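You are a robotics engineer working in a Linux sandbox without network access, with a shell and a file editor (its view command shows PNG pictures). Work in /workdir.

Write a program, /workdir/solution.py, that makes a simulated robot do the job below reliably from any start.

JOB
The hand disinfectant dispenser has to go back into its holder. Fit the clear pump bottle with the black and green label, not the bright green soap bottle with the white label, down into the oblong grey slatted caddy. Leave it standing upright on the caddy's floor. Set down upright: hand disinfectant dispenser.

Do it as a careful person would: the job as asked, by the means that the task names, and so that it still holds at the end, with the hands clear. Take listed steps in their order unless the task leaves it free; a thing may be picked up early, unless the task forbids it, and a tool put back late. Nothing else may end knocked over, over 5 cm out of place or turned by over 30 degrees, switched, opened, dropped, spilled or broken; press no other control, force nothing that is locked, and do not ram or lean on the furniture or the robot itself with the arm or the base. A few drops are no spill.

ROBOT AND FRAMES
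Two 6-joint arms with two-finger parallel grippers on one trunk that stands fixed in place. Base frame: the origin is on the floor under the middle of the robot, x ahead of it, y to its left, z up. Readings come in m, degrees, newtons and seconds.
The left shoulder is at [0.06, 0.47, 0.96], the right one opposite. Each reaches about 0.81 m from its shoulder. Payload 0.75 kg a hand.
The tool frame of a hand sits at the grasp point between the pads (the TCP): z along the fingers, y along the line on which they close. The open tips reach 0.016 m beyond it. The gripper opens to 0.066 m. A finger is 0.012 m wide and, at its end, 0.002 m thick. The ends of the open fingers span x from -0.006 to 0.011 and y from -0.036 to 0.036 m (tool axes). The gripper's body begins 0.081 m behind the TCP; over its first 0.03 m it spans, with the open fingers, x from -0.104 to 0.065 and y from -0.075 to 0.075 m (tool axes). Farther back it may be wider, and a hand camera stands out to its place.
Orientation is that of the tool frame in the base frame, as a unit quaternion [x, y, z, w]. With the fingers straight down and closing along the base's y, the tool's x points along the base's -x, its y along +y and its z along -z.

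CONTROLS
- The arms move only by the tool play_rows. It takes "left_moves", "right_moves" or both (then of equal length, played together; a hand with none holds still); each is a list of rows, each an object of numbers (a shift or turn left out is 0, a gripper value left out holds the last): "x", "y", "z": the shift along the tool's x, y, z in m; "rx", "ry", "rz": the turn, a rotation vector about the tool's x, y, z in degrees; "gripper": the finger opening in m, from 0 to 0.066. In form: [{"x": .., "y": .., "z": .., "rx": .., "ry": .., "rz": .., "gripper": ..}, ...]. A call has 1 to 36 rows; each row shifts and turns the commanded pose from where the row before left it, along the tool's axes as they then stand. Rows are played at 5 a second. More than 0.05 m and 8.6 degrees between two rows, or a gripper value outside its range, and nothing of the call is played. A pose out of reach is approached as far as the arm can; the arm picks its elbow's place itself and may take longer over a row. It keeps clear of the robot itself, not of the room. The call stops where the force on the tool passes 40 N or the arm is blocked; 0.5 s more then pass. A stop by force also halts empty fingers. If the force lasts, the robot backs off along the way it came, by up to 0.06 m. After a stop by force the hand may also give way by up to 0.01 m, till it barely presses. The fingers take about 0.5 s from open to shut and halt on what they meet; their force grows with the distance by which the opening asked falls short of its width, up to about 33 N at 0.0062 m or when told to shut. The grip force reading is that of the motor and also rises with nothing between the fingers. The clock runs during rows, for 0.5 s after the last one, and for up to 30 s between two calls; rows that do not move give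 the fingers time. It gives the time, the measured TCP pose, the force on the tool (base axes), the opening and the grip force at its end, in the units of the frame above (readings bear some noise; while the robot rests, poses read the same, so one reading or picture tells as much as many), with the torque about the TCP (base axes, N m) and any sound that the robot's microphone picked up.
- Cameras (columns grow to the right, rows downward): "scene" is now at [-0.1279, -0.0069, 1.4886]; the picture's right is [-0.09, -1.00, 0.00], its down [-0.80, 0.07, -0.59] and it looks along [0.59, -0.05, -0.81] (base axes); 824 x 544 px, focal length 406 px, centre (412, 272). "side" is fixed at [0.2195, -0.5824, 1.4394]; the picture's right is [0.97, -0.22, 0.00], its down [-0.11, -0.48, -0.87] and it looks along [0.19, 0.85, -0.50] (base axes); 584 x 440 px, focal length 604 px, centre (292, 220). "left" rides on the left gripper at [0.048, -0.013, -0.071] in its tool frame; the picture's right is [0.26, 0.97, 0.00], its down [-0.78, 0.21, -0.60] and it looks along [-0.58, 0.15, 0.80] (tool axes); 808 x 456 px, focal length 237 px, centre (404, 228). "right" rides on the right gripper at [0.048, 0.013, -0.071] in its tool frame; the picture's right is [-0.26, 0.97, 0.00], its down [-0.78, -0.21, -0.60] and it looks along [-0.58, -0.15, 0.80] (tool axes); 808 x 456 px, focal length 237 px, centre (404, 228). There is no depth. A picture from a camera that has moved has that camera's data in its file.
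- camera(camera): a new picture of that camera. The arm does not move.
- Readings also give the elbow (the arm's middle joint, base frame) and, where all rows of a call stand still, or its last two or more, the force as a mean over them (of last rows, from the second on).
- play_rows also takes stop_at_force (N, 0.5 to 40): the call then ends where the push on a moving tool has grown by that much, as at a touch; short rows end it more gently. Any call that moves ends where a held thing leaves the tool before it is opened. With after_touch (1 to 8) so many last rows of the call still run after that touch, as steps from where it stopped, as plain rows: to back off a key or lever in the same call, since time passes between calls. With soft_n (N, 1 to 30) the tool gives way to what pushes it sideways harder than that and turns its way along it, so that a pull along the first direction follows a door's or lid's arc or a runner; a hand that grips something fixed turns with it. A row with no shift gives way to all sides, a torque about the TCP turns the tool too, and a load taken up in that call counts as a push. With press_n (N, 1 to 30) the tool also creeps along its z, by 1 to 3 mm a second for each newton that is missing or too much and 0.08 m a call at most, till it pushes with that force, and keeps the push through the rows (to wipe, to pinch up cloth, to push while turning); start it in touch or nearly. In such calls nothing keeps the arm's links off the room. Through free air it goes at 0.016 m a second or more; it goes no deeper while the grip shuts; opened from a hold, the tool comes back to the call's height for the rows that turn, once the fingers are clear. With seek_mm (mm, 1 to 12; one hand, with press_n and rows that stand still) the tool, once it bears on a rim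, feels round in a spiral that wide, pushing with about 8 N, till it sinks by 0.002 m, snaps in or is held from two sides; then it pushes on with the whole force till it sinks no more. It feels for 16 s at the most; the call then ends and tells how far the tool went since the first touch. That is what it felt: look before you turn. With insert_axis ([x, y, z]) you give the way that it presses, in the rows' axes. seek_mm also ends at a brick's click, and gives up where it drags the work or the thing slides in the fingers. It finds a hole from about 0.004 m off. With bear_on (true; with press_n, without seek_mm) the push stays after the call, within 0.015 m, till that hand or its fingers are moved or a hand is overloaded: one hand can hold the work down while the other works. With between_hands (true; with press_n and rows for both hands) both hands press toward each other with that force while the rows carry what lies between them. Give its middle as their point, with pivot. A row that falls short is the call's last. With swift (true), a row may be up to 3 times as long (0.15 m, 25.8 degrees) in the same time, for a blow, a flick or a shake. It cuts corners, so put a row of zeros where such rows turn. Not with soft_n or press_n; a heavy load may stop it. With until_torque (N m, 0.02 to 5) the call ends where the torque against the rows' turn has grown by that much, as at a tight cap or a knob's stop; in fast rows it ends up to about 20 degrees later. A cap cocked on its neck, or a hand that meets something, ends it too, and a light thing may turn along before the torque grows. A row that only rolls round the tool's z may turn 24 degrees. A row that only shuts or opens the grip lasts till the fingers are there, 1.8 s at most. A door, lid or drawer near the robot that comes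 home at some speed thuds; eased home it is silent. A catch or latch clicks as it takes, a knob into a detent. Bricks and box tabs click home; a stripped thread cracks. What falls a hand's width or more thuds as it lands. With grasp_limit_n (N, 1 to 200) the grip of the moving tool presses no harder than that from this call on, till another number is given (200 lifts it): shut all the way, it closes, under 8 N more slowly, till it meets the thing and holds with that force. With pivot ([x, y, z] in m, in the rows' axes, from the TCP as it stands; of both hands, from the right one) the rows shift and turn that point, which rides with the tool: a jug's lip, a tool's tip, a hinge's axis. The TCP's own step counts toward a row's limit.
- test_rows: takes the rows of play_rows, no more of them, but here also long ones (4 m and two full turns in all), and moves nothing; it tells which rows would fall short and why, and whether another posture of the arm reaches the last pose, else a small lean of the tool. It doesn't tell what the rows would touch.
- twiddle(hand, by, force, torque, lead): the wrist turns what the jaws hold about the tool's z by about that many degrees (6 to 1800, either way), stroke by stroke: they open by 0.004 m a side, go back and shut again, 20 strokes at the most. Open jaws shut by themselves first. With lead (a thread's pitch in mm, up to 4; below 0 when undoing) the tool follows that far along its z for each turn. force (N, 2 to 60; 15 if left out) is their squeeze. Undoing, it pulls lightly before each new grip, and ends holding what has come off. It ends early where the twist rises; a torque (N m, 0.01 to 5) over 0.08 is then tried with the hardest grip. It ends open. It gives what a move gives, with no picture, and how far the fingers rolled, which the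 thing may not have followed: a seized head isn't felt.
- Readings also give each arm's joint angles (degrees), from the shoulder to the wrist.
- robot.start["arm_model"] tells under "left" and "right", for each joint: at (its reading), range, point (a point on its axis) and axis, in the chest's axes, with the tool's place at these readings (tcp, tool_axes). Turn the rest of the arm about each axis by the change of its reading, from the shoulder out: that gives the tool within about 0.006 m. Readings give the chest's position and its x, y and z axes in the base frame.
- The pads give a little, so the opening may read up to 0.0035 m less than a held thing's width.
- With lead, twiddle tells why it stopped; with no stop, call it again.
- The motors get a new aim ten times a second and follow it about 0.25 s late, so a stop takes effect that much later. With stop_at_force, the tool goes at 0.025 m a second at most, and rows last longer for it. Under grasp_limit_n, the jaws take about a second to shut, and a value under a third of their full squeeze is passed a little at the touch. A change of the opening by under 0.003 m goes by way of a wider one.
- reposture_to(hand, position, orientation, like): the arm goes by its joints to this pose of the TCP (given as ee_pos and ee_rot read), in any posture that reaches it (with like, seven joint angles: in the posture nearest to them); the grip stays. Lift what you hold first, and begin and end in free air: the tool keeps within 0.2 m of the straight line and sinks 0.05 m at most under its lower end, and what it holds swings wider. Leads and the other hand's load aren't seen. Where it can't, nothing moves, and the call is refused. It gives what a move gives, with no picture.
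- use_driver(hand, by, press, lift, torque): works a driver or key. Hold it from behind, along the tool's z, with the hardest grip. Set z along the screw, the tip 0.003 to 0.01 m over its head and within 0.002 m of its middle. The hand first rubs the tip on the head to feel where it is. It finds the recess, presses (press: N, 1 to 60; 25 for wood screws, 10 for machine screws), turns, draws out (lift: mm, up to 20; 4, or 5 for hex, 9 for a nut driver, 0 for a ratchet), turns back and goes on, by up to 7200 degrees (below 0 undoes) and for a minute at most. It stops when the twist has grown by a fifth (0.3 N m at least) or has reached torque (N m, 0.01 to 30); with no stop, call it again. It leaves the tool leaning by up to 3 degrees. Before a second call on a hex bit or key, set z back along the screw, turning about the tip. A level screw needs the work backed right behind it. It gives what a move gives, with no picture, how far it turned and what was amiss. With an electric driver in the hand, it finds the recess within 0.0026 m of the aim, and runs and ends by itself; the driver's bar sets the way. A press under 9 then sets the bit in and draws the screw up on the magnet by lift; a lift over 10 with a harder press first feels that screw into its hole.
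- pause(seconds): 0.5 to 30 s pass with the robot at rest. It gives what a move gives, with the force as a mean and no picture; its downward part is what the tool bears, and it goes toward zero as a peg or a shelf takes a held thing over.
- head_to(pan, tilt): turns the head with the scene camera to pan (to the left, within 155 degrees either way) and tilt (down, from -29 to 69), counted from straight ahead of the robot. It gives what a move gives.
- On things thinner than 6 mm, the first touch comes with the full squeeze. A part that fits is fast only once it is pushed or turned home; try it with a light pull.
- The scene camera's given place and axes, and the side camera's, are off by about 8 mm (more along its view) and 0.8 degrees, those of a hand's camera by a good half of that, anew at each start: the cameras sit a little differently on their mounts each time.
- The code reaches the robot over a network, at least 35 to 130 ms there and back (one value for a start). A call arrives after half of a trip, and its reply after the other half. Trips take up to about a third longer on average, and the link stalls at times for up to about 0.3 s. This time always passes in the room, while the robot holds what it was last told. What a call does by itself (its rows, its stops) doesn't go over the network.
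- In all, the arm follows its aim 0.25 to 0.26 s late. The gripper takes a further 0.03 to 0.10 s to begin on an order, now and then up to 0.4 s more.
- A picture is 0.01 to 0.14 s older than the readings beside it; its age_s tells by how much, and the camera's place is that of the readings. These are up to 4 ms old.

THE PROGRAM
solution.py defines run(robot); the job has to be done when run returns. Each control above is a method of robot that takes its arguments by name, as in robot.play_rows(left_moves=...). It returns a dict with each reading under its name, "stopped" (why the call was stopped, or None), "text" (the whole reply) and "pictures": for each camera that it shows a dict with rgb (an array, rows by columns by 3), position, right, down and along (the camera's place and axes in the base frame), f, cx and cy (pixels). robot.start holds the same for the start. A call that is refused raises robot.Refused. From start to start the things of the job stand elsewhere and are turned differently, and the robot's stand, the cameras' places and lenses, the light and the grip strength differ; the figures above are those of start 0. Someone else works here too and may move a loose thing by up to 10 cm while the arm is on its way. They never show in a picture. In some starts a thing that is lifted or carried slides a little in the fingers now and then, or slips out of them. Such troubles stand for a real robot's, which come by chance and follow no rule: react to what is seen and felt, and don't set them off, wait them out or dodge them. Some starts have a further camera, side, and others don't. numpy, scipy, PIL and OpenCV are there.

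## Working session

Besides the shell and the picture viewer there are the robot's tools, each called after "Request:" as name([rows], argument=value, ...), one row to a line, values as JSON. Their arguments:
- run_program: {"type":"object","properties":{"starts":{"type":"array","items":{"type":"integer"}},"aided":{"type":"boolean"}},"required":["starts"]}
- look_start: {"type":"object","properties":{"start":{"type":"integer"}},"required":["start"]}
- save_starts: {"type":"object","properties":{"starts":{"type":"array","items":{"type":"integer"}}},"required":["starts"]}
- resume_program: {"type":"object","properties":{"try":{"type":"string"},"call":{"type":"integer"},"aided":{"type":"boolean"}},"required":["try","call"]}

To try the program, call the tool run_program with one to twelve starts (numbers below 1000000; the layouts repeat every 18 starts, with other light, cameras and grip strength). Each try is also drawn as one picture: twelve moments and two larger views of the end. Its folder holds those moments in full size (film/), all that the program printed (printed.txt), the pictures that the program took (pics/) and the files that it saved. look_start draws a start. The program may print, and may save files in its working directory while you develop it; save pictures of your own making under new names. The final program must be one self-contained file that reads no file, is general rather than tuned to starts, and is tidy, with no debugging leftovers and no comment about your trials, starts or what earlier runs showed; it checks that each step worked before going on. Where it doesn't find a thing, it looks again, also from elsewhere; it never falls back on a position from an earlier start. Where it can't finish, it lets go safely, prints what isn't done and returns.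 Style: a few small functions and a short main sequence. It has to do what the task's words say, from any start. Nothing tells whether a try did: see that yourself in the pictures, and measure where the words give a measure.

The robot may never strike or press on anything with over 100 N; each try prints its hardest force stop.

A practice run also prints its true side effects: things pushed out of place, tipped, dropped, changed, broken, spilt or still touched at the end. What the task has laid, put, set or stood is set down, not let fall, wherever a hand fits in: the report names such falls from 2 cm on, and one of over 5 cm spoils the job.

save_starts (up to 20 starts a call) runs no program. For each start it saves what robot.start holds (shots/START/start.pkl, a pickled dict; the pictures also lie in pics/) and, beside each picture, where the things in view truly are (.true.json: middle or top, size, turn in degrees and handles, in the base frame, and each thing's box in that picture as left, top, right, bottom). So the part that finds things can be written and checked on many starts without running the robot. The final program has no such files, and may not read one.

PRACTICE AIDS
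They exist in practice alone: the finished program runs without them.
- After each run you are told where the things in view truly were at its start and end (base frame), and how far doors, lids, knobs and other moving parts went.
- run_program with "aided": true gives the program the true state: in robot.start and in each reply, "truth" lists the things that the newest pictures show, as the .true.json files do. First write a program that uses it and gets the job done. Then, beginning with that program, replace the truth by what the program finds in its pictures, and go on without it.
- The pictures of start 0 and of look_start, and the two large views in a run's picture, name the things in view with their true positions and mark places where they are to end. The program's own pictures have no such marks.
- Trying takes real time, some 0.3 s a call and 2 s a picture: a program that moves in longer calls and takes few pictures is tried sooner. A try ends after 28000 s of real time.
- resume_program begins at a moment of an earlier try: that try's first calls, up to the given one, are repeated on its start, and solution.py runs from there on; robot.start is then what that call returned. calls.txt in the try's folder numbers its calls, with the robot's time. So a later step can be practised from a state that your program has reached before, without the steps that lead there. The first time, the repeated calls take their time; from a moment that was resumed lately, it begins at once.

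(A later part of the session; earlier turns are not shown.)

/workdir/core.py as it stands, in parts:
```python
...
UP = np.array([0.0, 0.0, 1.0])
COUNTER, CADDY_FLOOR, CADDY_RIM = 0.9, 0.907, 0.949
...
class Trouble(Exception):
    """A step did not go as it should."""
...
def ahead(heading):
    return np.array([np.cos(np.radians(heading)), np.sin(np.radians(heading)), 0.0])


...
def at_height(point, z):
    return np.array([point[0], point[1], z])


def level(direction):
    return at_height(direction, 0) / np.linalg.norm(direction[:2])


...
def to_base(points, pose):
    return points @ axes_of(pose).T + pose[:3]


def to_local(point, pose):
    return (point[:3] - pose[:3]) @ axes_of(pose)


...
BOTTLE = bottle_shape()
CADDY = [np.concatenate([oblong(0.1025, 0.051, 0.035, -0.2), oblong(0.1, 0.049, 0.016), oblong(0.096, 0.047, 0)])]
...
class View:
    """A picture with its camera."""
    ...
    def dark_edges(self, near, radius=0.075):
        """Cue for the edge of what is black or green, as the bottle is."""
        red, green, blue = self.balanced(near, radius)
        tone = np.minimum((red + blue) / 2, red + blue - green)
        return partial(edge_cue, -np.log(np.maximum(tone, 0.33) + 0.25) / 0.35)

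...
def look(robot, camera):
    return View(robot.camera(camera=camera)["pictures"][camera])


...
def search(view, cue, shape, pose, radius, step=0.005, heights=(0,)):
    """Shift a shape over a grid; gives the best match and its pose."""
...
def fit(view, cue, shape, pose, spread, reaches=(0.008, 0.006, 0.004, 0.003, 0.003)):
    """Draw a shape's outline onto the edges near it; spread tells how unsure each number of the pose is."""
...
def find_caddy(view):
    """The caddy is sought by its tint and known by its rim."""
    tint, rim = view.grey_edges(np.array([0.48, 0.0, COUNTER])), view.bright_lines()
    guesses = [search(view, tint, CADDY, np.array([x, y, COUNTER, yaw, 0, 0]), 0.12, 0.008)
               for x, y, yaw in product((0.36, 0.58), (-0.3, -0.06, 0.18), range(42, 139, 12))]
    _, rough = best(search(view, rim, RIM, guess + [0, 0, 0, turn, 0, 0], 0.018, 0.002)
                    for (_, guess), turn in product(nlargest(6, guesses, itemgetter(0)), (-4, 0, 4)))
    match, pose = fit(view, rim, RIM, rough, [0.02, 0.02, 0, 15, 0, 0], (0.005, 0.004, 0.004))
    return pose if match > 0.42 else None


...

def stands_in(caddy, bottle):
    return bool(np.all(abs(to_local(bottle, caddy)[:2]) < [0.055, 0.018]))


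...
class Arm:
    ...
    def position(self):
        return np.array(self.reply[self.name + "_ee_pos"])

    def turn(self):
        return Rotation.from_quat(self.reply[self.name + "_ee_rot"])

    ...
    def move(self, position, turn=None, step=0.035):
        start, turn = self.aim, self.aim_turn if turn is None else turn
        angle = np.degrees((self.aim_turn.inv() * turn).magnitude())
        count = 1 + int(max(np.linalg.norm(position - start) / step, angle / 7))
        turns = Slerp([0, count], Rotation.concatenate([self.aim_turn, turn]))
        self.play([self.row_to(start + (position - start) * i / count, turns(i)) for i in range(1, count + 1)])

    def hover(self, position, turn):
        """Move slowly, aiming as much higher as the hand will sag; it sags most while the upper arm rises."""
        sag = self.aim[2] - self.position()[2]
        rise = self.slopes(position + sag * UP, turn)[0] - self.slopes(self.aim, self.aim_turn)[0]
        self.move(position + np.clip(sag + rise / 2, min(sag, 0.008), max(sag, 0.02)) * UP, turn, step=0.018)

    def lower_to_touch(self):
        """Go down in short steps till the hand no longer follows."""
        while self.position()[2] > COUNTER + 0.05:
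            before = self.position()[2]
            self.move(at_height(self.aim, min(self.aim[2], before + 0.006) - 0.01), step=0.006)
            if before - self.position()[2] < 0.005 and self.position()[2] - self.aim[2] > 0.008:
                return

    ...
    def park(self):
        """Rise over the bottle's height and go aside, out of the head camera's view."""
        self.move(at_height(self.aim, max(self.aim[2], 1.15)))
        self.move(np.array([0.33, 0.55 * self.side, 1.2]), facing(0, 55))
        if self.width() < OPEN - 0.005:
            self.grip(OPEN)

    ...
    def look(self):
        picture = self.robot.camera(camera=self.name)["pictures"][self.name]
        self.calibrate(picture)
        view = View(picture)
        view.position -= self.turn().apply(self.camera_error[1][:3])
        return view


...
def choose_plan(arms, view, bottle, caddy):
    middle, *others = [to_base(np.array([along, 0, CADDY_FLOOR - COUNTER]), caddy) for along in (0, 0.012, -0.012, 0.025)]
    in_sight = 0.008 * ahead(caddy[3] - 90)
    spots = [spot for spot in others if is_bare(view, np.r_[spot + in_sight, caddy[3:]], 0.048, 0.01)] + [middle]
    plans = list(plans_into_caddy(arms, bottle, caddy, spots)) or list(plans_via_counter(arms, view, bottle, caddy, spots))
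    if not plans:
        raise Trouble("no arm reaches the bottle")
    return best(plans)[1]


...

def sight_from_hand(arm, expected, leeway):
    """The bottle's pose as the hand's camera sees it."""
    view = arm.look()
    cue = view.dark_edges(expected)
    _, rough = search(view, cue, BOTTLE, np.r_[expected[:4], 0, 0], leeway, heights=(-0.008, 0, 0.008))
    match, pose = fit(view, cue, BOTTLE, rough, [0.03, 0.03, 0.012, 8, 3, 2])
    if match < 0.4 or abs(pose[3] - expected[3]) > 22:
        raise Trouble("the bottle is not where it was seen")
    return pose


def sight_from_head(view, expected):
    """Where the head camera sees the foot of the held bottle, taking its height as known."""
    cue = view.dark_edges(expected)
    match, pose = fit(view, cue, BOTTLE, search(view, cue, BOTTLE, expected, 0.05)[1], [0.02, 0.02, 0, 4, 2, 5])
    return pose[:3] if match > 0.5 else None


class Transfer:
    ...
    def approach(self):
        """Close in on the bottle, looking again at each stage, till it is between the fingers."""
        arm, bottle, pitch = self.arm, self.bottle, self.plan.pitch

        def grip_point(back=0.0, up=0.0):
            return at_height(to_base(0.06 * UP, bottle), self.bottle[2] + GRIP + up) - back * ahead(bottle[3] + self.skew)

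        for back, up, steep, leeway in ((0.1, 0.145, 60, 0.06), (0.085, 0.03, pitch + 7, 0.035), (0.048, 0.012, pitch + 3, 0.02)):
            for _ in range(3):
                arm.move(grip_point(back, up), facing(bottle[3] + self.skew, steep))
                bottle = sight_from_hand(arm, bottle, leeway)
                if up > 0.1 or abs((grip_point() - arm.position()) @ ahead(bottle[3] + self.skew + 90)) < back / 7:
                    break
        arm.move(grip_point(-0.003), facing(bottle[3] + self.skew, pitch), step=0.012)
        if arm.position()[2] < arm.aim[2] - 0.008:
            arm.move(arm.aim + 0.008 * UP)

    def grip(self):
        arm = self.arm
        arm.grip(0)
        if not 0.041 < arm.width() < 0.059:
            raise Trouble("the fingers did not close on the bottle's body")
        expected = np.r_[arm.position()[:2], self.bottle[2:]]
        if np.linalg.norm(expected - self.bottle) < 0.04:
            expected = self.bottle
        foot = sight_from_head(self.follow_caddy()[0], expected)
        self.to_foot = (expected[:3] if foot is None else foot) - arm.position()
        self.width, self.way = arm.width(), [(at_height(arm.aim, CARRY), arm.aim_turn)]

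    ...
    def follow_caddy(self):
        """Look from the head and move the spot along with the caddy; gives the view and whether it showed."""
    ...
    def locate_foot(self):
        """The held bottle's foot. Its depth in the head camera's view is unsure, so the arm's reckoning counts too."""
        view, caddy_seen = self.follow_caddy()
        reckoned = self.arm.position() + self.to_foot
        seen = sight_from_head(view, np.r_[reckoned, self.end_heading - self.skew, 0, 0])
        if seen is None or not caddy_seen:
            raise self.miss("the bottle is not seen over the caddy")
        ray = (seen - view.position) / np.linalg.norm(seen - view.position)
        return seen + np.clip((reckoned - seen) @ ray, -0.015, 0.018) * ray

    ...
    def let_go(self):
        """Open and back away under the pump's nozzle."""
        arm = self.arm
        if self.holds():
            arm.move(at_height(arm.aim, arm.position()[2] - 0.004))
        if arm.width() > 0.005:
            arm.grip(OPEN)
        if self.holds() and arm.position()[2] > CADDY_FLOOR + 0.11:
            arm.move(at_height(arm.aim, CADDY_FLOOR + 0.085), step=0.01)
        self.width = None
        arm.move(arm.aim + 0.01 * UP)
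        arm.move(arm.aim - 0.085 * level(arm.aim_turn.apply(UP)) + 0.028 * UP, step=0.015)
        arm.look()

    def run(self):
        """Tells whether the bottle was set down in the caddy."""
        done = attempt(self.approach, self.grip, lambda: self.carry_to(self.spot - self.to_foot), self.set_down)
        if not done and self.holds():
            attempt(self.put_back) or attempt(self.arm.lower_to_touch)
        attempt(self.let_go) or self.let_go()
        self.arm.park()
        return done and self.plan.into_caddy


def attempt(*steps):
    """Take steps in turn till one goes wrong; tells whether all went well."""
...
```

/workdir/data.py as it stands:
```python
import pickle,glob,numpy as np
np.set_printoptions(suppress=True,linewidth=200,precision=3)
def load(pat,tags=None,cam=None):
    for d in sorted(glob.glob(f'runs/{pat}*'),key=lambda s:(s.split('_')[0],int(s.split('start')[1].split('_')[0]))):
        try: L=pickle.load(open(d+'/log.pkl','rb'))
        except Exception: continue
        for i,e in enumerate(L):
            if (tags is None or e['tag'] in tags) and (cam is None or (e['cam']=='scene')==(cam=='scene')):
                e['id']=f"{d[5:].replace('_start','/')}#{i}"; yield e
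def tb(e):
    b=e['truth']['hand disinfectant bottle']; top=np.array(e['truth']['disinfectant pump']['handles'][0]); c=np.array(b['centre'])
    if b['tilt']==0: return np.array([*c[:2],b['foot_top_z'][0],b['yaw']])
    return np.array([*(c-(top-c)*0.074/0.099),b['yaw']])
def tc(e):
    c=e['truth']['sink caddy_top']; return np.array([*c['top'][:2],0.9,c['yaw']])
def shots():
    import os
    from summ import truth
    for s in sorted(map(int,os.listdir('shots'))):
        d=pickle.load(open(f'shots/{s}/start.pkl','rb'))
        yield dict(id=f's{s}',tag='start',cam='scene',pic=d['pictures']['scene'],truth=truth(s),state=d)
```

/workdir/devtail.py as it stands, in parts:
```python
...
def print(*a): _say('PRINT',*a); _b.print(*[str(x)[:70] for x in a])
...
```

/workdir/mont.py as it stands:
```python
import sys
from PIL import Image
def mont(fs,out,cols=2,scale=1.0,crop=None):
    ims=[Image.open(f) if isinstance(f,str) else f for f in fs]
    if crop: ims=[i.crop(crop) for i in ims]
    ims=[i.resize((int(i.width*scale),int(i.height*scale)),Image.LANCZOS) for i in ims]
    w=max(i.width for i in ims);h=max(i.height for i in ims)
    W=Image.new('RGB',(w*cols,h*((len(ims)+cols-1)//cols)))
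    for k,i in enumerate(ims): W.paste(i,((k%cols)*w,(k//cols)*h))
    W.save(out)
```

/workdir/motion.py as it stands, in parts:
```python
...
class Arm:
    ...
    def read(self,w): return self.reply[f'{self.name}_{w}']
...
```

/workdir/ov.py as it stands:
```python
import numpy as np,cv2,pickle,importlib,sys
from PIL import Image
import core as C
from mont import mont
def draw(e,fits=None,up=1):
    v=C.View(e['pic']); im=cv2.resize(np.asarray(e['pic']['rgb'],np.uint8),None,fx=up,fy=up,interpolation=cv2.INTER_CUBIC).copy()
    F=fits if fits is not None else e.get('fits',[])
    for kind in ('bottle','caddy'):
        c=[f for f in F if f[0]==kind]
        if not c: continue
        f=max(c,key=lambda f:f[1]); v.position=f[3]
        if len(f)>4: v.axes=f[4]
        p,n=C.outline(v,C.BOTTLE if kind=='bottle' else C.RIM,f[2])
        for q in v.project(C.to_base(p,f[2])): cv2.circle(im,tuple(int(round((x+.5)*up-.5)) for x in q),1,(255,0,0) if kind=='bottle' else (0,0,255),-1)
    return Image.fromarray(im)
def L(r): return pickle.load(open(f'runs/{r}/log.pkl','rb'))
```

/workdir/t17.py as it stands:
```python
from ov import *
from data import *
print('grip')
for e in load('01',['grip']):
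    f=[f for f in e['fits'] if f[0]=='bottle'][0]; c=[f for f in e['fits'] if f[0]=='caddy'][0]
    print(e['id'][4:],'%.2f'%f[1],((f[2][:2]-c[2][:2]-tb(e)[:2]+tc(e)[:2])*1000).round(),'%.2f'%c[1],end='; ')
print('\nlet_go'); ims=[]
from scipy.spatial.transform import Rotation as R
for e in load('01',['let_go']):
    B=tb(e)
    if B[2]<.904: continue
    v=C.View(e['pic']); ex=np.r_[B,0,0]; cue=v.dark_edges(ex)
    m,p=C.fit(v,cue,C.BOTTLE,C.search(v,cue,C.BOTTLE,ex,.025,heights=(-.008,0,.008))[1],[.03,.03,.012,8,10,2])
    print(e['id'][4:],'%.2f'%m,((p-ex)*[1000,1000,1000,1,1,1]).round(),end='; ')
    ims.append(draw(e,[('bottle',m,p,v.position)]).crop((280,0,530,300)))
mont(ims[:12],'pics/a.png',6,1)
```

```bash
cd /workdir && cat > t18.py <<'E'
import pickle,glob,numpy as np
np.set_printoptions(suppress=True,linewidth=200,precision=3)
for d in sorted(glob.glob('runs/01*')+glob.glob('runs/008*')):
    try: M=pickle.load(open(d+'/moves.pkl','rb'))
    except: continue
    out=[]
    for i,m in enumerate(M):
        if m[1]=='grip' and m[8]<0.06 and M[i-1][1] in('approach','pick','close_in'):
            out.append(m[0][0]+' '+' '.join('%d/%d'%(1000*(k[4][2]-.9),1000*(k[2][2]-.9)) for k in M[i-3:i+1]))
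    print(d[5:],' | '.join(out))
E
python t18.py; sed -n 1,60p runs/012_start38/say.txt | cut -c1-130
```

```text
008_start19 
008_start22 
008_start24 
008_start26 
008_start28 
008_start30 
008_start33 
008_start34 
011_start30 r 95/110 93/92 80/80 81/80 | r 95/110 91/92 80/80 80/80
012_start36 l 118/110 100/92 86/80 86/80
012_start37 r 109/110 96/92 82/80 82/80
012_start38 r 100/110 95/92 83/80 83/80 | r 99/110 94/92 84/80 84/80 | l 83/92 62/80 62/88 63/88
012_start39 r 101/110 92/92 80/80 80/80
012_start40 l 113/110 99/92 82/80 84/80
012_start41 l 116/110 98/92 83/80 83/80
012_start43 l 118/110 98/92 83/80 83/80 | l 119/110 98/92 82/80 83/80
012_start45 r 106/110 95/92 83/80 83/80
012_start47 r 95/110 93/92 82/80 82/80 | r 92/110 93/92 81/80 82/80 | r 94/110 94/92 83/80 83/80
012_start49 r 105/110 95/92 84/80 85/80
012_start50 l 116/110 97/92 85/80 85/80
012_start53 l 112/110 93/92 76/80 76/80 | r 100/110 95/92 82/80 82/80
1 1.1s l park [0.317 0.729 1.151] err [-1. -0.  1.] F [-10. -12. -12.] w 0.066
2 2.9s l park [0.333 0.551 1.199] err [ 3.  1. -1.] F [ 7.  5. 10.] w 0.066
3 3.8s r park [ 0.275 -0.091  1.151] err [-2. -3.  1.] F [-10. -18. -14.] w 0.066
4 7.2s r park [ 0.325 -0.548  1.198] err [-5.  2. -2.] F [-3.  2. -2.] w 0.066
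6   PIC 0 scene survey true [0.451, 0.117, 0.974] 38.0 0 caddy [0.46, -0.08] -90.0
     caddy [ 0.447 -0.081  0.9   89.5    0.     0.   ]
     bottle [ 0.439  0.117  0.9   36.141  0.     0.   ] 0.93
PLAN right 36.141 30.0 [ 0.447 -0.069  0.907] 89.5 1.0
7 14.3s r approach [0.35  0.035 1.131] err [ 1. -3.  5.] F [-10. -23. -13.] w 0.066
8   PIC 1 right sight_from_hand true [0.451, 0.117, 0.974] 38.0 0 caddy [0.46, -0.08] -90.0
     fit 0.79 [ 0.456  0.101  0.898 41.461 -4.46   0.132]
9 16.0s r approach [0.39  0.05  1.001] err [  0.   2. -10.] F [ 6. 15.  0.] w 0.066
10   PIC 2 right sight_from_hand true [0.451, 0.117, 0.974] 38.0 0 caddy [0.46, -0.08] -90.0
     fit 0.86 [ 0.459  0.104  0.898 39.893 -6.668  3.517]
11 17.2s r approach [0.418 0.08  0.995] err [-3. -1.  2.] F [ -7. -15.  -0.] w 0.066
12   PIC 3 right sight_from_hand true [0.451, 0.117, 0.974] 38.0 0 caddy [0.46, -0.08] -90.0
     fit 0.77 [ 0.461  0.103  0.901 38.96  -6.82   4.163]
13 19.0s r approach [0.46  0.114 0.984] err [-3.  1.  3.] F [-10. -20.  -1.] w 0.066
14 20.5s r grip [0.461 0.114 0.984] err [-2.  1.  3.] F [-4. -6.  3.] w 0.0479
15   PIC 4 scene grip true [0.451, 0.117, 0.974] 38.0 0 caddy [0.46, -0.08] -90.0
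     caddy None
     fit 0.32 [ 0.441  0.117  0.9   36.809 -0.691  1.433]
16 22.8s r carry_to [0.463 0.116 1.051] err [  1.   3. -22.] F [ -7. -11.  -8.] w 0.0479
17 24.0s r carry_to [0.466 0.07  1.06 ] err [  2.   4. -24.] F [15. 22.  2.] w 0.0479
18 25.2s r carry_to [0.469 0.023 1.067] err [  4.   3. -20.] F [16. 15. -1.] w 0.0478
19 26.4s r carry_to [ 0.471 -0.024  1.063] err [  4.   2. -19.] F [16. 13. -0.] w 0.0478
20 27.6s r carry_to [ 0.47  -0.072  1.066] err [ 2.  1. -4.] F [4. 3. 0.] w 0.0478
21   PIC 5 scene locate_foot true [0.471, -0.074, 1.057] 85.0 2 caddy [0.46, -0.08] -90.0
     caddy None
     fit 0.74 [ 0.464 -0.07   0.983 89.775 -1.285 -0.327]
PRINT Trouble: the bottle is not seen over the caddy
22 28.9s r put_back [ 0.469 -0.073  1.069] err [ 1.  0. -9.] F [-10.  -6.  -6.] w 0.0478
23 31.7s r put_back [0.464 0.11  1.077] err [ 2. -3. -3.] F [-12. -24.  -9.] w 0.0478
24 32.7s r lower_to_touch [0.465 0.111 1.074] err [ 3. -2.  5.] F [2. 4. 6.] w 0.0478
25 33.7s r lower_to_touch [0.465 0.111 1.059] err [ 3. -1. -1.] F [5. 7. 4.] w 0.0478
26 34.6s r lower_to_touch [0.465 0.111 1.049] err [ 3. -1. -1.] F [6. 9. 4.] w 0.0478
27 35.6s r lower_to_touch [0.464 0.111 1.036] err [ 2. -2. -4.] F [ 6. 10.  4.] w 0.0478
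28 36.6s r lower_to_touch [0.464 0.112 1.03 ] err [ 2. -1. -0.] F [4. 7. 4.] w 0.0478
29 37.6s r lower_to_touch [0.464 0.112 1.023] err [ 1. -1.  3.] F [3. 5. 5.] w 0.0478
30 38.6s r lower_to_touch [0.464 0.111 1.015] err [ 1. -2.  5.] F [2. 3. 4.] w 0.0478
31 39.6s r lower_to_touch [0.464 0.112 1.005] err [ 2. -1.  5.] F [2. 4. 4.] w 0.0478
32 40.6s r lower_to_touch [0.464 0.113 0.996] err [ 2. -0.  6.] F [2. 3. 4.] w 0.0478
33 41.6s r lower_to_touch [0.464 0.113 0.985] err [ 2. -0.  5.] F [2. 4. 4.] w 0.0478
34 42.5s r lower_to_touch [0.465 0.113 0.985] err [ 2.  0. 15.] F [1. 3. 8.] w 0.0478
35 43.3s r let_go [0.464 0.114 0.984] err [2. 1. 4.] F [-3. -8.  0.] w 0.0478
36 44.4s r grip [0.464 0.113 0.984] err [1. 1. 3.] F [2. 1. 2.] w 0.0656
37 45.2s r let_go [0.463 0.112 0.981] err [ 1. -1. -9.] F [ -6. -12.  -5.] w 0.0656
38 47.0s r let_go [0.401 0.061 1.004] err [  5.   2. -15.] F [ 9. 18. -2.] w 0.0656
39   PIC 6 right let_go true [0.455, 0.117, 0.974] 38.0 0 caddy [0.46, -0.08] -90.0
40 48.5s r park [0.399 0.063 1.131] err [  3.   4. -19.] F [ 0. -0. -7.] w 0.0656
41 52.7s r park [ 0.329 -0.549  1.194] err [-1.  1. -6.] F [ -4.   4. -11.] w 0.0656
43   PIC 7 scene survey true [0.455, 0.117, 0.974] 38.0 0 caddy [0.46, -0.08] -90.0
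     caddy [ 0.447 -0.081  0.9   89.324  0.     0.   ]
     bottle [ 0.443  0.117  0.9   36.268  0.     0.   ] 0.93
PLAN right 36.268 30.0 [ 0.448 -0.069  0.907] 89.324 1.0
44 59.7s r approach [0.353 0.037 1.133] err [1. 1. 7.] F [ -8. -19. -11.] w 0.0656
45   PIC 8 right sight_from_hand true [0.455, 0.117, 0.974] 38.0 0 caddy [0.46, -0.08] -90.0
     fit 0.79 [ 0.459  0.098  0.896 40.719 -4.499  0.839]
46 61.4s r approach [0.391 0.049 1.   ] err [ -1.   2. -11.] F [ 6. 17.  1.] w 0.0656
47   PIC 9 right sight_from_hand true [0.455, 0.117, 0.974] 38.0 0 caddy [0.46, -0.08] -90.0
```

```bash
cd /workdir && cat > t19.py <<'E'
from ov import *
from data import *
R=[]
for e in load('0[01][0-9]',['survey'],'scene'):
    B=tb(e)
    if B[2]<.904 or e['truth']['hand disinfectant bottle']['tilt']>3: continue
    v=C.View(e['pic']); f=[f for f in e.get('fits',[]) if f[0]=='bottle']
    if not f: continue
    m0,p0=max(f,key=lambda f:f[1])[1:3]
    if len(p0)!=6: continue
    cue=v.dark_edges(p0)
    m,p=C.fit(v,cue,C.BOTTLE,p0,[.02,.02,0,10,0,15])
    R.append((m0,m,p[5])); print(e['id'],'%.2f %.2f %.1f'%R[-1],end='; ')
E
python t19.py; python t17.py
```

```text
005/3#10 0.94 0.94 0.2; 006/0#6 0.89 0.89 -0.1; 006/2#5 0.94 0.93 -0.9; 006/5#6 0.77 0.76 -0.2; 006/6#12 0.93 0.93 -1.1; 006/7#6 0.89 0.91 -1.4; 006/9#6 0.95 0.95 -0.7; 006/10#6 0.80 0.82 2.1; 006/11#7 0.71 0.72 -1.3; 006/13#5 0.94 0.93 -0.4; 006/14#6 0.80 0.73 -0.4; 006/17#10 0.93 0.92 -2.1; 007/18#9 0.93 0.92 0.3; 008/19#8 0.95 0.95 0.4; 008/22#15 0.92 0.92 -0.0; 008/24#10 0.91 0.92 -0.3; 008/26#10 0.92 0.92 0.4; 008/28#11 0.93 0.93 -0.9; 008/33#10 0.95 0.95 -0.5; 008/34#15 0.92 0.92 -0.0; 011/30#13 0.97 0.96 -0.4; 012/36#7 0.95 0.94 -0.2; 012/37#8 0.93 0.93 -0.4; 012/38#21 0.91 0.90 -0.3; 012/39#7 0.92 0.91 0.9; 012/40#7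 0.91 0.91 0.3; 012/41#8 0.91 0.91 -1.0; 012/43#14 0.93 0.92 0.1; 012/45#8 0.91 0.91 -0.5; 012/47#22 0.75 0.84 -4.6; 012/49#7 0.95 0.95 -0.6; 012/50#8 0.90 0.91 -0.1; 012/53#13 0.97 0.97 -0.7; grip
30#4 0.69 [  -6. -493.] 0.26; 30#10 0.68 [  -2. -503.] 0.17; 36#4 0.86 [7. 5.] 0.93; 37#4 0.37 [ 8. 22.] 0.50; 38#4 0.32 [ 5. -7.] 0.14; 38#11 0.48 [ 7. -3.] 0.21; 38#18 0.45 [-57.  16.] 0.50; 39#4 0.55 [1. 2.] 0.30; 40#4 0.60 [7. 9.] 0.90; 41#4 0.61 [-0.  6.] 0.92; 43#4 0.23 [36. 51.] 0.90; 43#10 0.37 [ 55. -48.] 0.91; 45#4 0.28 [-30.  51.] 0.90; 47#5 0.70 [5. 8.] 0.48; 47#12 0.68 [5. 8.] 0.43; 47#19 0.70 [5. 8.] 0.54; 49#4 0.31 [ 5. 20.] 0.43; 50#4 0.41 [1. 4.] 0.92; 53#4 0.81 [12. -1.] 0.78; 53#10 0.85 [8. 2.] 0.54; 
let_go
30#12 0.96 [-1.  3. -3.  2.  1. -2.]; 36#6 0.55 [-11.   5.  -4.  -1.  -1.   0.]; 37#7 0.88 [ 3.  1.  4. -1. -2.  2.]; 38#20 0.60 [-2.  9. 13.  5. -4.  2.]; 39#6 0.90 [ -2. -12.  11.  -2.   1.   2.]; 40#6 0.79 [ 4.  4. -8.  1.  0.  0.]; 41#7 0.91 [-9. -5. -5.  1. -3.  1.]; 43#13 0.83 [ 6.  3.  4. -1. -5. -1.]; 45#7 0.92 [-10.   2.   1.   2.  -1.  -2.]; 47#21 0.87 [ -5.  -8. -14.  -2.   3.  -0.]; 49#6 0.94 [2. 9. 4. 1. 3. 1.]; 50#7 0.80 [-11.   4.  -8.   0.  -1.   2.]; 53#12 0.95 [ 1.  3.  3.  1. -1. -1.]; 
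```

```bash
cd /workdir && cp core.py core_v2.py && python - <<'E'
s=open('core.py').read()
def rep(a,b):
    global s
    assert s.count(a)==1,(a,s.count(a))
    s=s.replace(a,b)
rep('''    """The caddy is sought by its tint and known by its rim."""''','''    """The caddy is sought by its tint and pinned down by its rim."""''')
rep('''    return pose if match > 0.42 else None''','''    return pose if match + search(view, tint, CADDY, pose, 0, 0.008)[0] > 0.7 else None''')
rep('''def stands_in(caddy, bottle):
    return bool(np.all(abs(to_local(bottle, caddy)[:2]) < [0.055, 0.018]))
''','''def stands_in(view, caddy, bottle):
    _, pose = fit(view, view.dark_edges(bottle), BOTTLE, bottle, [0.02, 0.02, 0, 10, 0, 15])
    return abs(pose[5]) < 12 and all(abs(to_local(pose, caddy)[:2]) < [0.065, 0.024])
''')
rep('''    def lower_to_touch(self):''','''    def rise_to(self, height):
        """Aim higher till the sagging hand has truly come up that far."""
        for _ in range(3):
            if self.position()[2] < height - 0.005:
                self.move(self.aim + (height - self.position()[2]) * UP, step=0.012)

    def lower_to_touch(self):''')
rep('''def sight_from_hand(arm, expected, leeway):
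    """The bottle's pose as the hand's camera sees it."""''','''def sight_from_hand(arm, expected, leeway, lean=3):
    """The bottle's pose as the hand's camera sees it, if it shows near the expected one."""''')
rep('''[0.03, 0.03, 0.012, 8, 3, 2])
    if match < 0.4 or abs(pose[3] - expected[3]) > 22:
        raise Trouble("the bottle is not where it was seen")
    return pose
''','''[0.03, 0.03, 0.012, 8, lean, 2])
    return pose if match > 0.4 and abs(pose[3] - expected[3]) < 22 else None
''')
rep('''def sight_from_head(view, expected):''','''def sight_from_head(view, expected, least_match):''')
rep('''return pose[:3] if match > 0.5 else None''','''return pose[:3] if match > least_match else None''')
rep('''sight_from_head(self.follow_caddy()[0], expected)''','''sight_from_head(self.follow_caddy()[0], expected, 0.58)''')
rep('''self.end_heading - self.skew, 0, 0])
        if seen''','''self.end_heading - self.skew, 0, 0], 0.5)
        if seen''')
rep('''                bottle = sight_from_hand(arm, bottle, leeway)
''','''                bottle = sight_from_hand(arm, bottle, leeway)
                if bottle is None:
                    raise Trouble("the bottle is not where it was seen")
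''')
rep('''        if arm.position()[2] < arm.aim[2] - 0.008:
            arm.move(arm.aim + 0.008 * UP)
''','''        arm.rise_to(grip_point()[2])
''')
rep('''[to_base(np.array([along, 0, CADDY_FLOOR - COUNTER]), caddy)''','''[to_base(np.array([along, -0.003, CADDY_FLOOR - COUNTER]), caddy)''')
rep('''in_sight = 0.008 *''','''in_sight = 0.005 *''')
rep('''        arm.move(arm.aim + 0.01 * UP)
        arm.move(arm.aim - 0.085 * level(arm.aim_turn.apply(UP)) + 0.028 * UP, step=0.015)
        arm.look()
''','''        start, turn = at_height(arm.aim, arm.position()[2]), arm.aim_turn
        arm.rise_to(start[2] + 0.015)
        for back, up in ((0.035, 0.02), (0.085, 0.035)):
            arm.hover(start - back * level(turn.apply(UP)) + up * UP, turn)

    def check_upright(self):
        """A lean across the caddy shows only from the hand."""
        foot = at_height(self.arm.position() + 0.085 * ahead(self.end_heading), CADDY_FLOOR)
        pose = sight_from_hand(self.arm, np.r_[foot, self.end_heading - self.skew, 0, 0], 0.025, lean=10)
        if pose is not None and abs(pose[4]) > 14:
            raise Trouble("the bottle leans")
''')
rep('''        self.arm.park()
        return done and self.plan.into_caddy
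''','''        done = done and self.plan.into_caddy and attempt(self.check_upright)
        self.arm.park()
        return done
''')
rep('stands_in(caddy, bottle):\n                print','stands_in(view, caddy, bottle):\n                print')
open('core.py','w').write(s)
E
python -c "
import core as C, numpy as np
print(C.to_base(np.array([0,-.003,0]),np.array([0,0,0,90,0,0.])))"
cat core.py devtail.py > solution.py
```

```text
[ 3.00000000e-03 -6.66133815e-19  0.00000000e+00]
```

Request:
run_program(starts=[38], aided=true)

```text
start 38: the program ran to its end; ended at 49 s after 41 calls; force stops 0; side effects: none; picture: runs/013_start38/film.png
truly, at the start (base frame, m): hand disinfectant bottle middle [0.451, 0.117, 0.974], turned 38.0 degrees; sink caddy top [0.46, -0.08, 0.907], turned -90.0 degrees; disinfectant pump middle [0.449, 0.109, 1.065], slid to -0.0 (shut 0.0, open 0.009); sink caddy middle [0.46, -0.08, 0.926], turned -90.0 degrees; steel wool tuft middle [0.458, -0.145, 0.915], turned -90.0 degrees; drip tray middle [0.46, -0.08, 0.908], turned -90.0 degrees; teaspoon middle [0.57, 0.79, 0.907], turned -80.0 degrees; mug middle [0.61, 0.63, 0.947], turned -120.0 degrees; measuring jug middle [0.615, 1.0, 0.972], turned -70.0 degrees; tumbler middle [0.71, 0.82, 0.946], turned -90.0 degrees; dish brush middle [0.54, 0.42, 0.92], turned -90.0 degrees; store cupboard drawer middle [0.55, -0.092, 0.777], slid to 0.0 (shut 0.0, open 0.595); pan cupboard drawer middle [0.55, 0.516, 0.777], slid to 0.0 (shut 0.0, open 0.595)
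truly, at the end (base frame, m): hand disinfectant bottle middle [0.468, -0.075, 0.981], turned 85.0 degrees; sink caddy top [0.46, -0.08, 0.907], turned -90.0 degrees; sink plug middle [0.36, -0.6, 0.913], turned -90.0 degrees; dish brush middle [0.54, 0.42, 0.92], turned -90.0 degrees; mug middle [0.61, 0.63, 0.947], turned -120.0 degrees; teaspoon middle [0.57, 0.79, 0.907], turned -80.0 degrees
truly, parts that move: disinfectant pump slides from 0 (shut) to 9 (open) mm: -0 at the start, -0 to -0 on the way, -0 at the end; store cupboard drawer slides from 0 (shut) to 595 (open) mm: 0 at the start, 0 to 0 on the way, 0 at the end; pan cupboard drawer slides from 0 (shut) to 595 (open) mm: 0 at the start, 0 to 0 on the way, 0 at the end
The dispenser stands in the caddy.
```

Request:
run_program(starts=[200,201,202,203,204,205,206,207,208,209,210,211])

```text
start 200: the program ran to its end; ended at 54 s after 43 calls; force stops 0; side effects: none; picture: runs/014_start200/film.png
truly, at the start (base frame, m): hand disinfectant bottle middle [0.451, 0.117, 0.974], turned 38.0 degrees; sink caddy top [0.46, -0.08, 0.907], turned -90.0 degrees; disinfectant pump middle [0.448, 0.109, 1.065], slid to -0.0 (shut 0.0, open 0.009); sink caddy middle [0.46, -0.08, 0.926], turned -90.0 degrees; drip tray middle [0.46, -0.08, 0.908], turned -90.0 degrees; steel wool tuft middle [0.458, -0.144, 0.915], turned -90.0 degrees; dish brush middle [0.54, 0.42, 0.92], turned -90.0 degrees; store cupboard drawer middle [0.55, -0.092, 0.777], slid to 0.0 (shut 0.0, open 0.595); dish cloth middle [0.711, 0.119, 0.914], its own corners [[0.672, 0.15, 0.901], [0.628, 0.075, 0.902], [0.794, 0.048, 0.901], [0.803, 0.218, 0.904]], 29% lying open
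truly, at the end (base frame, m): hand disinfectant bottle middle [0.46, -0.065, 0.981], turned -84.0 degrees; sink caddy top [0.46, -0.08, 0.907], turned -90.0 degrees; sink plug middle [0.36, -0.6, 0.913], turned -90.0 degrees; dish brush middle [0.54, 0.42, 0.92], turned -90.0 degrees; mug middle [0.61, 0.63, 0.947], turned -120.0 degrees; teaspoon middle [0.57, 0.79, 0.907], turned -80.0 degrees
truly, parts that move: disinfectant pump slides from 0 (shut) to 9 (open) mm: -0 at the start, -0 to -0 on the way, -0 at the end; store cupboard drawer slides from 0 (shut) to 595 (open) mm: 0 at the start, 0 to 0 on the way, 0 at the end
The dispenser stands in the caddy.

start 201: the program ran to its end; ended at 47 s after 39 calls; force stops 0; side effects: none; picture: runs/014_start201/film.png
truly, at the start (base frame, m): hand disinfectant bottle middle [0.537, 0.083, 0.974], turned 44.0 degrees; sink caddy top [0.51, -0.13, 0.907], turned -90.0 degrees; sink caddy middle [0.51, -0.13, 0.926], turned -90.0 degrees; drip tray middle [0.51, -0.13, 0.908], turned -90.0 degrees; steel wool tuft middle [0.508, -0.194, 0.915], turned -90.0 degrees; disinfectant pump middle [0.535, 0.074, 1.065], slid to -0.0 (shut 0.0, open 0.009); teaspoon middle [0.62, 0.74, 0.907], turned -80.0 degrees; mug middle [0.66, 0.58, 0.947], turned -120.0 degrees; measuring jug middle [0.665, 0.95, 0.972], turned -70.0 degrees
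truly, at the end (base frame, m): hand disinfectant bottle middle [0.516, -0.125, 0.981], turned 88.0 degrees; sink caddy top [0.51, -0.13, 0.907], turned -90.0 degrees; sink plug middle [0.41, -0.65, 0.913], turned -90.0 degrees; mug middle [0.66, 0.58, 0.947], turned -120.0 degrees; dish brush middle [0.59, 0.37, 0.92], turned -90.0 degrees; teaspoon middle [0.62, 0.74, 0.907], turned -80.0 degrees
truly, parts that move: disinfectant pump slides from 0 (shut) to 9 (open) mm: -0 at the start, -0 to -0 on the way, -0 at the end; store cupboard drawer slides from 0 (shut) to 595 (open) mm: 0 at the start, 0 to 0 on the way, 0 at the end; pan cupboard drawer slides from 0 (shut) to 595 (open) mm: 0 at the start, 0 to 0 on the way, 0 at the end
The dispenser stands in the caddy.

start 202: the program ran to its end; ended at 50 s after 41 calls; force stops 0; side effects: none; picture: runs/014_start202/film.png
truly, at the start (base frame, m): hand disinfectant bottle middle [0.37, 0.233, 0.974], turned -14.0 degrees; sink caddy top [0.46, -0.03, 0.907], turned -90.0 degrees; disinfectant pump middle [0.362, 0.23, 1.065], slid to -0.0 (shut 0.0, open 0.009); sink plug middle [0.36, -0.55, 0.913], turned -90.0 degrees; sink caddy middle [0.46, -0.03, 0.926], turned -90.0 degrees; drip tray middle [0.46, -0.03, 0.908], turned -90.0 degrees; steel wool tuft middle [0.458, -0.094, 0.915], turned -90.0 degrees; dish brush middle [0.54, 0.47, 0.92], turned -90.0 degrees; rubber glove middle [0.657, -0.315, 0.924]
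truly, at the end (base frame, m): hand disinfectant bottle middle [0.455, -0.03, 0.981], turned -88.0 degrees; sink caddy top [0.46, -0.03, 0.907], turned -90.0 degrees; sink plug middle [0.36, -0.55, 0.913], turned -90.0 degrees; dish brush middle [0.54, 0.47, 0.92], turned -90.0 degrees; mug middle [0.61, 0.68, 0.947], turned -120.0 degrees; sink plug middle [0.36, -0.85, 0.913], turned -90.0 degrees
truly, parts that move: disinfectant pump slides from 0 (shut) to 9 (open) mm: -0 at the start, -0 to -0 on the way, -0 at the end; store cupboard drawer slides from 0 (shut) to 595 (open) mm: 0 at the start, 0 to 0 on the way, 0 at the end; pan cupboard drawer slides from 0 (shut) to 595 (open) mm: 0 at the start, 0 to 0 on the way, 0 at the end
The dispenser stands in the caddy.

start 203: the program ran to its end; ended at 54 s after 43 calls; force stops 0; side effects: none; picture: runs/014_start203/film.png
truly, at the start (base frame, m): hand disinfectant bottle middle [0.321, 0.233, 0.974], turned -5.0 degrees; sink caddy top [0.46, -0.08, 0.907], turned -90.0 degrees; disinfectant pump middle [0.314, 0.228, 1.065], slid to -0.0 (shut 0.0, open 0.009); sink caddy middle [0.46, -0.08, 0.926], turned -90.0 degrees; drip tray middle [0.46, -0.08, 0.908], turned -90.0 degrees; steel wool tuft middle [0.458, -0.145, 0.915], turned -90.0 degrees; dish brush middle [0.54, 0.42, 0.92], turned -90.0 degrees; store cupboard drawer middle [0.55, -0.092, 0.777], slid to 0.0 (shut 0.0, open 0.595); dish cloth middle [0.711, 0.119, 0.914], its own corners [[0.672, 0.15, 0.901], [0.628, 0.075, 0.902], [0.794, 0.048, 0.901], [0.803, 0.218, 0.904]], 29% lying open
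truly, at the end (base frame, m): hand disinfectant bottle middle [0.464, -0.064, 0.981], turned -84.0 degrees; sink caddy top [0.46, -0.08, 0.907], turned -90.0 degrees; sink plug middle [0.36, -0.6, 0.913], turned -90.0 degrees; dish brush middle [0.54, 0.42, 0.92], turned -90.0 degrees; mug middle [0.61, 0.63, 0.947], turned -120.0 degrees; teaspoon middle [0.57, 0.79, 0.907], turned -80.0 degrees
truly, parts that move: disinfectant pump slides from 0 (shut) to 9 (open) mm: -0 at the start, -0 to -0 on the way, -0 at the end; store cupboard drawer slides from 0 (shut) to 595 (open) mm: 0 at the start, 0 to 0 on the way, 0 at the end; pan cupboard drawer slides from 0 (shut) to 595 (open) mm: 0 at the start, 0 to 0 on the way, 0 at the end
The dispenser stands in the caddy.

start 204: the program ran to its end; ended at 47 s after 39 calls; force stops 0; side effects: none; picture: runs/014_start204/film.png
truly, at the start (base frame, m): hand disinfectant bottle middle [0.29, 0.157, 0.974], turned -70.0 degrees; sink caddy top [0.46, -0.08, 0.907], turned -90.0 degrees; disinfectant pump middle [0.283, 0.162, 1.065], slid to -0.0 (shut 0.0, open 0.009); sink caddy middle [0.46, -0.08, 0.926], turned -90.0 degrees; steel wool tuft middle [0.458, -0.144, 0.915], turned -90.0 degrees; drip tray middle [0.46, -0.08, 0.908], turned -90.0 degrees; dish brush middle [0.54, 0.42, 0.92], turned -90.0 degrees; store cupboard drawer middle [0.55, -0.092, 0.777], slid to 0.0 (shut 0.0, open 0.595); dish cloth middle [0.711, 0.119, 0.914], its own corners [[0.672, 0.15, 0.901], [0.628, 0.075, 0.902], [0.794, 0.048, 0.901], [0.803, 0.218, 0.904]], 29% lying open
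truly, at the end (base frame, m): hand disinfectant bottle middle [0.461, -0.051, 0.981], turned -83.0 degrees; sink caddy top [0.46, -0.08, 0.907], turned -90.0 degrees; sink plug middle [0.36, -0.6, 0.913], turned -90.0 degrees; dish brush middle [0.54, 0.42, 0.92], turned -90.0 degrees; mug middle [0.61, 0.63, 0.947], turned -120.0 degrees; teaspoon middle [0.57, 0.79, 0.907], turned -80.0 degrees
truly, parts that move: disinfectant pump slides from 0 (shut) to 9 (open) mm: -0 at the start, -0 to -0 on the way, -0 at the end; store cupboard drawer slides from 0 (shut) to 595 (open) mm: 0 at the start, 0 to 0 on the way, 0 at the end
The dispenser stands in the caddy.

start 205: the program ran to its end; ended at 48 s after 40 calls; force stops 0; side effects: none; picture: runs/014_start205/film.png
truly, at the start (base frame, m): hand disinfectant bottle middle [0.508, 0.291, 0.974], turned 30.0 degrees; sink caddy top [0.51, -0.03, 0.907], turned -90.0 degrees; steel wool tuft middle [0.508, -0.094, 0.915], turned -90.0 degrees; sink caddy middle [0.51, -0.03, 0.926], turned -90.0 degrees; drip tray middle [0.51, -0.03, 0.908], turned -90.0 degrees; disinfectant pump middle [0.504, 0.283, 1.065], slid to -0.0 (shut 0.0, open 0.009); teaspoon middle [0.62, 0.84, 0.907], turned -80.0 degrees
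truly, at the end (base frame, m): hand disinfectant bottle middle [0.521, -0.012, 0.981], turned -82.0 degrees; sink caddy top [0.51, -0.03, 0.907], turned -90.0 degrees; sink plug middle [0.41, -0.55, 0.913], turned -90.0 degrees; dish brush middle [0.59, 0.47, 0.92], turned -90.0 degrees; sink plug middle [0.41, -0.85, 0.913], turned -90.0 degrees; mug middle [0.66, 0.68, 0.947], turned -120.0 degrees
truly, parts that move: disinfectant pump slides from 0 (shut) to 9 (open) mm: -0 at the start, -0 to -0 on the way, -0 at the end; store cupboard drawer slides from 0 (shut) to 595 (open) mm: 0 at the start, 0 to 0 on the way, 0 at the end; pan cupboard drawer slides from 0 (shut) to 595 (open) mm: 0 at the start, 0 to 0 on the way, 0 at the end
The dispenser stands in the caddy.

start 206: the program ran to its end; ended at 49 s after 40 calls; force stops 0; side effects: none; picture: runs/014_start206/film.png
truly, at the start (base frame, m): hand disinfectant bottle middle [0.563, 0.205, 0.974], turned 178.0 degrees; sink caddy top [0.51, -0.03, 0.907], turned -90.0 degrees; steel wool tuft middle [0.508, -0.095, 0.915], turned -90.0 degrees; sink caddy middle [0.51, -0.03, 0.926], turned -90.0 degrees; drip tray middle [0.51, -0.03, 0.908], turned -90.0 degrees; teaspoon middle [0.62, 0.84, 0.907], turned -80.0 degrees; disinfectant pump middle [0.57, 0.21, 1.065], slid to -0.0 (shut 0.0, open 0.009); mug middle [0.66, 0.68, 0.947], turned -120.0 degrees
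truly, at the end (base frame, m): hand disinfectant bottle middle [0.51, -0.014, 0.981], turned 96.0 degrees; sink caddy top [0.511, -0.031, 0.907], turned -90.0 degrees; sink plug middle [0.41, -0.55, 0.913], turned -90.0 degrees; dish brush middle [0.59, 0.47, 0.92], turned -90.0 degrees; sink plug middle [0.41, -0.85, 0.913], turned -90.0 degrees; mug middle [0.66, 0.68, 0.947], turned -120.0 degrees
truly, parts that move: disinfectant pump slides from 0 (shut) to 9 (open) mm: -0 at the start, -0 to -0 on the way, -0 at the end; store cupboard drawer slides from 0 (shut) to 595 (open) mm: 0 at the start, 0 to 0 on the way, 0 at the end; pan cupboard drawer slides from 0 (shut) to 595 (open) mm: 0 at the start, 0 to 0 on the way, 0 at the end; washing-up liquid flip lid turns from 0 (shut) to 150 (open) degrees: -0 at the start, -0 to -0 on the way, -0 at the end
The dispenser stands in the caddy.

start 207: the program ran to its end; ended at 51 s after 41 calls; force stops 0; side effects: none; picture: runs/014_start207/film.png
truly, at the start (base frame, m): hand disinfectant bottle middle [0.365, 0.072, 0.974], turned -172.0 degrees; sink caddy top [0.46, -0.13, 0.907], turned -90.0 degrees; disinfectant pump middle [0.371, 0.078, 1.065], slid to -0.0 (shut 0.0, open 0.009); sink caddy middle [0.46, -0.13, 0.926], turned -90.0 degrees; drip tray middle [0.46, -0.13, 0.908], turned -90.0 degrees; steel wool tuft middle [0.458, -0.194, 0.915], turned -90.0 degrees; dish brush middle [0.54, 0.37, 0.92], turned -90.0 degrees; store cupboard drawer middle [0.55, -0.142, 0.777], slid to 0.0 (shut 0.0, open 0.595)
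truly, at the end (base frame, m): hand disinfectant bottle middle [0.467, -0.122, 0.981], turned -93.0 degrees; sink caddy top [0.46, -0.13, 0.907], turned -90.0 degrees; sink plug middle [0.36, -0.65, 0.913], turned -90.0 degrees; mug middle [0.61, 0.58, 0.947], turned -120.0 degrees; dish brush middle [0.54, 0.37, 0.92], turned -90.0 degrees; teaspoon middle [0.57, 0.74, 0.907], turned -80.0 degrees; rubber glove middle [0.657, -0.415, 0.924]
truly, parts that move: disinfectant pump slides from 0 (shut) to 9 (open) mm: -0 at the start, -0 to -0 on the way, -0 at the end; store cupboard drawer slides from 0 (shut) to 595 (open) mm: 0 at the start, 0 to 0 on the way, 0 at the end
The dispenser stands in the caddy.

start 208: the program ran to its end; ended at 174 s after 155 calls; force stops 0; side effects: hand rub tipped; hand rub was dropped, not set down; hand disinfectant bottle was let fall 11 cm into its place; picture: runs/014_start208/film.png
truly, at the start (base frame, m): hand disinfectant bottle middle [0.432, 0.161, 0.974], turned 121.0 degrees; sink caddy top [0.46, -0.08, 0.907], turned -90.0 degrees; disinfectant pump middle [0.44, 0.157, 1.065], slid to -0.0 (shut 0.0, open 0.009); sink caddy middle [0.46, -0.08, 0.926], turned -90.0 degrees; steel wool tuft middle [0.458, -0.145, 0.915], turned -90.0 degrees; drip tray middle [0.46, -0.08, 0.908], turned -90.0 degrees; dish brush middle [0.54, 0.42, 0.92], turned -90.0 degrees; store cupboard drawer middle [0.55, -0.092, 0.777], slid to 0.0 (shut 0.0, open 0.595); dish cloth middle [0.711, 0.119, 0.914], its own corners [[0.672, 0.15, 0.901], [0.628, 0.075, 0.902], [0.794, 0.048, 0.901], [0.803, 0.218, 0.904]], 29% lying open
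truly, at the end (base frame, m): hand disinfectant bottle middle [0.538, 0.183, 0.925], turned 103.0 degrees; sink caddy top [0.46, -0.08, 0.907], turned -90.0 degrees; sink plug middle [0.36, -0.6, 0.913], turned -90.0 degrees; dish brush middle [0.54, 0.42, 0.92], turned -90.0 degrees; mug middle [0.61, 0.63, 0.947], turned -120.0 degrees; teaspoon middle [0.57, 0.79, 0.907], turned -80.0 degrees
truly, parts that move: disinfectant pump slides from 0 (shut) to 9 (open) mm: -0 at the start, -0 to -0 on the way, -0 at the end; store cupboard drawer slides from 0 (shut) to 595 (open) mm: 0 at the start, 0 to 0 on the way, 0 at the end; pan cupboard drawer slides from 0 (shut) to 595 (open) mm: 0 at the start, 0 to 0 on the way, 0 at the end
Trouble: the bottle slid in the fingers
Trouble: stopped in row 1 (left hand): the held thing left the tool; the comman
Trouble: the fingers did not close on the bottle's body
Trouble: the bottle is not where it was seen
Trouble: the fingers did not close on the bottle's body
Trouble: the bottle is not where it was seen
Trouble: the bottle is not where it was seen
Trouble: the fingers did not close on the bottle's body
Trouble: the bottle is not where it was seen
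Not done: the dispenser could not be set down in the caddy.

start 209: the program ran to its end; ended at 53 s after 45 calls; force stops 0; side effects: none; picture: runs/014_start209/film.png
truly, at the start (base frame, m): hand disinfectant bottle middle [0.361, 0.139, 0.974], turned -122.0 degrees; sink caddy top [0.51, -0.13, 0.907], turned -90.0 degrees; disinfectant pump middle [0.36, 0.148, 1.065], slid to -0.0 (shut 0.0, open 0.009); steel wool tuft middle [0.508, -0.194, 0.915], turned -90.0 degrees; sink caddy middle [0.51, -0.13, 0.926], turned -90.0 degrees; drip tray middle [0.51, -0.13, 0.908], turned -90.0 degrees; dish brush middle [0.59, 0.37, 0.92], turned -90.0 degrees; store cupboard drawer middle [0.6, -0.142, 0.777], slid to 0.0 (shut 0.0, open 0.595)
truly, at the end (base frame, m): hand disinfectant bottle middle [0.501, -0.107, 0.981], turned -86.0 degrees; sink caddy top [0.51, -0.13, 0.907], turned -90.0 degrees; sink plug middle [0.41, -0.65, 0.913], turned -90.0 degrees; mug middle [0.66, 0.58, 0.947], turned -120.0 degrees; dish brush middle [0.59, 0.37, 0.92], turned -90.0 degrees; teaspoon middle [0.62, 0.74, 0.907], turned -80.0 degrees
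truly, parts that move: disinfectant pump slides from 0 (shut) to 9 (open) mm: -0 at the start, -0 to -0 on the way, -0 at the end; store cupboard drawer slides from 0 (shut) to 595 (open) mm: 0 at the start, 0 to 0 on the way, 0 at the end; pan cupboard drawer slides from 0 (shut) to 595 (open) mm: 0 at the start, 0 to 0 on the way, 0 at the end
The dispenser stands in the caddy.

start 210: the program ran to its end; ended at 52 s after 42 calls; force stops 0; side effects: none; picture: runs/014_start210/film.png
truly, at the start (base frame, m): hand disinfectant bottle middle [0.431, 0.126, 0.974], turned -127.0 degrees; sink caddy top [0.51, -0.23, 0.907], turned -90.0 degrees; sink caddy middle [0.51, -0.23, 0.926], turned -90.0 degrees; drip tray middle [0.51, -0.23, 0.908], turned -90.0 degrees; steel wool tuft middle [0.508, -0.294, 0.915], turned -90.0 degrees; teaspoon middle [0.62, 0.64, 0.907], turned -80.0 degrees; disinfectant pump middle [0.431, 0.135, 1.065], slid to -0.0 (shut 0.0, open 0.009); measuring jug middle [0.665, 0.85, 0.972], turned -70.0 degrees; mug middle [0.66, 0.48, 0.947], turned -120.0 degrees; tumbler middle [0.76, 0.67, 0.946], turned -90.0 degrees; store cupboard drawer middle [0.6, -0.242, 0.777], slid to 0.0 (shut 0.0, open 0.595)
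truly, at the end (base frame, m): hand disinfectant bottle middle [0.514, -0.217, 0.981], turned -89.0 degrees; sink caddy top [0.51, -0.23, 0.907], turned -90.0 degrees; sink plug middle [0.41, -0.75, 0.913], turned -90.0 degrees; disinfectant pump middle [0.509, -0.21, 1.072], slid to -0.0 (shut 0.0, open 0.009); steel wool tuft middle [0.509, -0.294, 0.915], turned -90.0 degrees; teaspoon middle [0.62, 0.64, 0.907], turned -80.0 degrees; mug middle [0.66, 0.48, 0.947], turned -120.0 degrees
truly, parts that move: disinfectant pump slides from 0 (shut) to 9 (open) mm: -0 at the start, -0 to -0 on the way, -0 at the end; store cupboard drawer slides from 0 (shut) to 595 (open) mm: 0 at the start, 0 to 0 on the way, 0 at the end; pan cupboard drawer slides from 0 (shut) to 595 (open) mm: 0 at the start, 0 to 0 on the way, 0 at the end
The dispenser stands in the caddy.

start 211: the program ran to its end; ended at 47 s after 39 calls; force stops 0; side effects: none; picture: runs/014_start211/film.png
truly, at the start (base frame, m): hand disinfectant bottle middle [0.391, 0.121, 0.974], turned 34.0 degrees; sink caddy top [0.46, -0.08, 0.907], turned -90.0 degrees; disinfectant pump middle [0.388, 0.113, 1.065], slid to -0.0 (shut 0.0, open 0.009); steel wool tuft middle [0.458, -0.144, 0.915], turned -90.0 degrees; sink caddy middle [0.46, -0.08, 0.926], turned -90.0 degrees; drip tray middle [0.46, -0.08, 0.908], turned -90.0 degrees; teaspoon middle [0.57, 0.79, 0.907], turned -80.0 degrees; mug middle [0.61, 0.63, 0.947], turned -120.0 degrees; measuring jug middle [0.615, 1.0, 0.972], turned -70.0 degrees; store cupboard drawer middle [0.55, -0.092, 0.777], slid to 0.0 (shut 0.0, open 0.595); tumbler middle [0.71, 0.82, 0.946], turned -90.0 degrees; dish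 brush middle [0.54, 0.42, 0.92], turned -90.0 degrees; pan cupboard drawer middle [0.55, 0.517, 0.777], slid to 0.0 (shut 0.0, open 0.595)
truly, at the end (base frame, m): hand disinfectant bottle middle [0.465, -0.082, 0.981], turned 91.0 degrees; sink caddy top [0.46, -0.08, 0.907], turned -90.0 degrees; sink plug middle [0.36, -0.6, 0.913], turned -90.0 degrees; dish brush middle [0.54, 0.42, 0.92], turned -90.0 degrees; mug middle [0.61, 0.63, 0.947], turned -120.0 degrees; teaspoon middle [0.57, 0.79, 0.907], turned -80.0 degrees; sink plug middle [0.36, -0.9, 0.913], turned -90.0 degrees
truly, parts that move: disinfectant pump slides from 0 (shut) to 9 (open) mm: -0 at the start, -0 to -0 on the way, -0 at the end; store cupboard drawer slides from 0 (shut) to 595 (open) mm: 0 at the start, 0 to 0 on the way, 0 at the end; pan cupboard drawer slides from 0 (shut) to 595 (open) mm: 0 at the start, 0 to 0 on the way, 0 at the end
The dispenser stands in the caddy.
```

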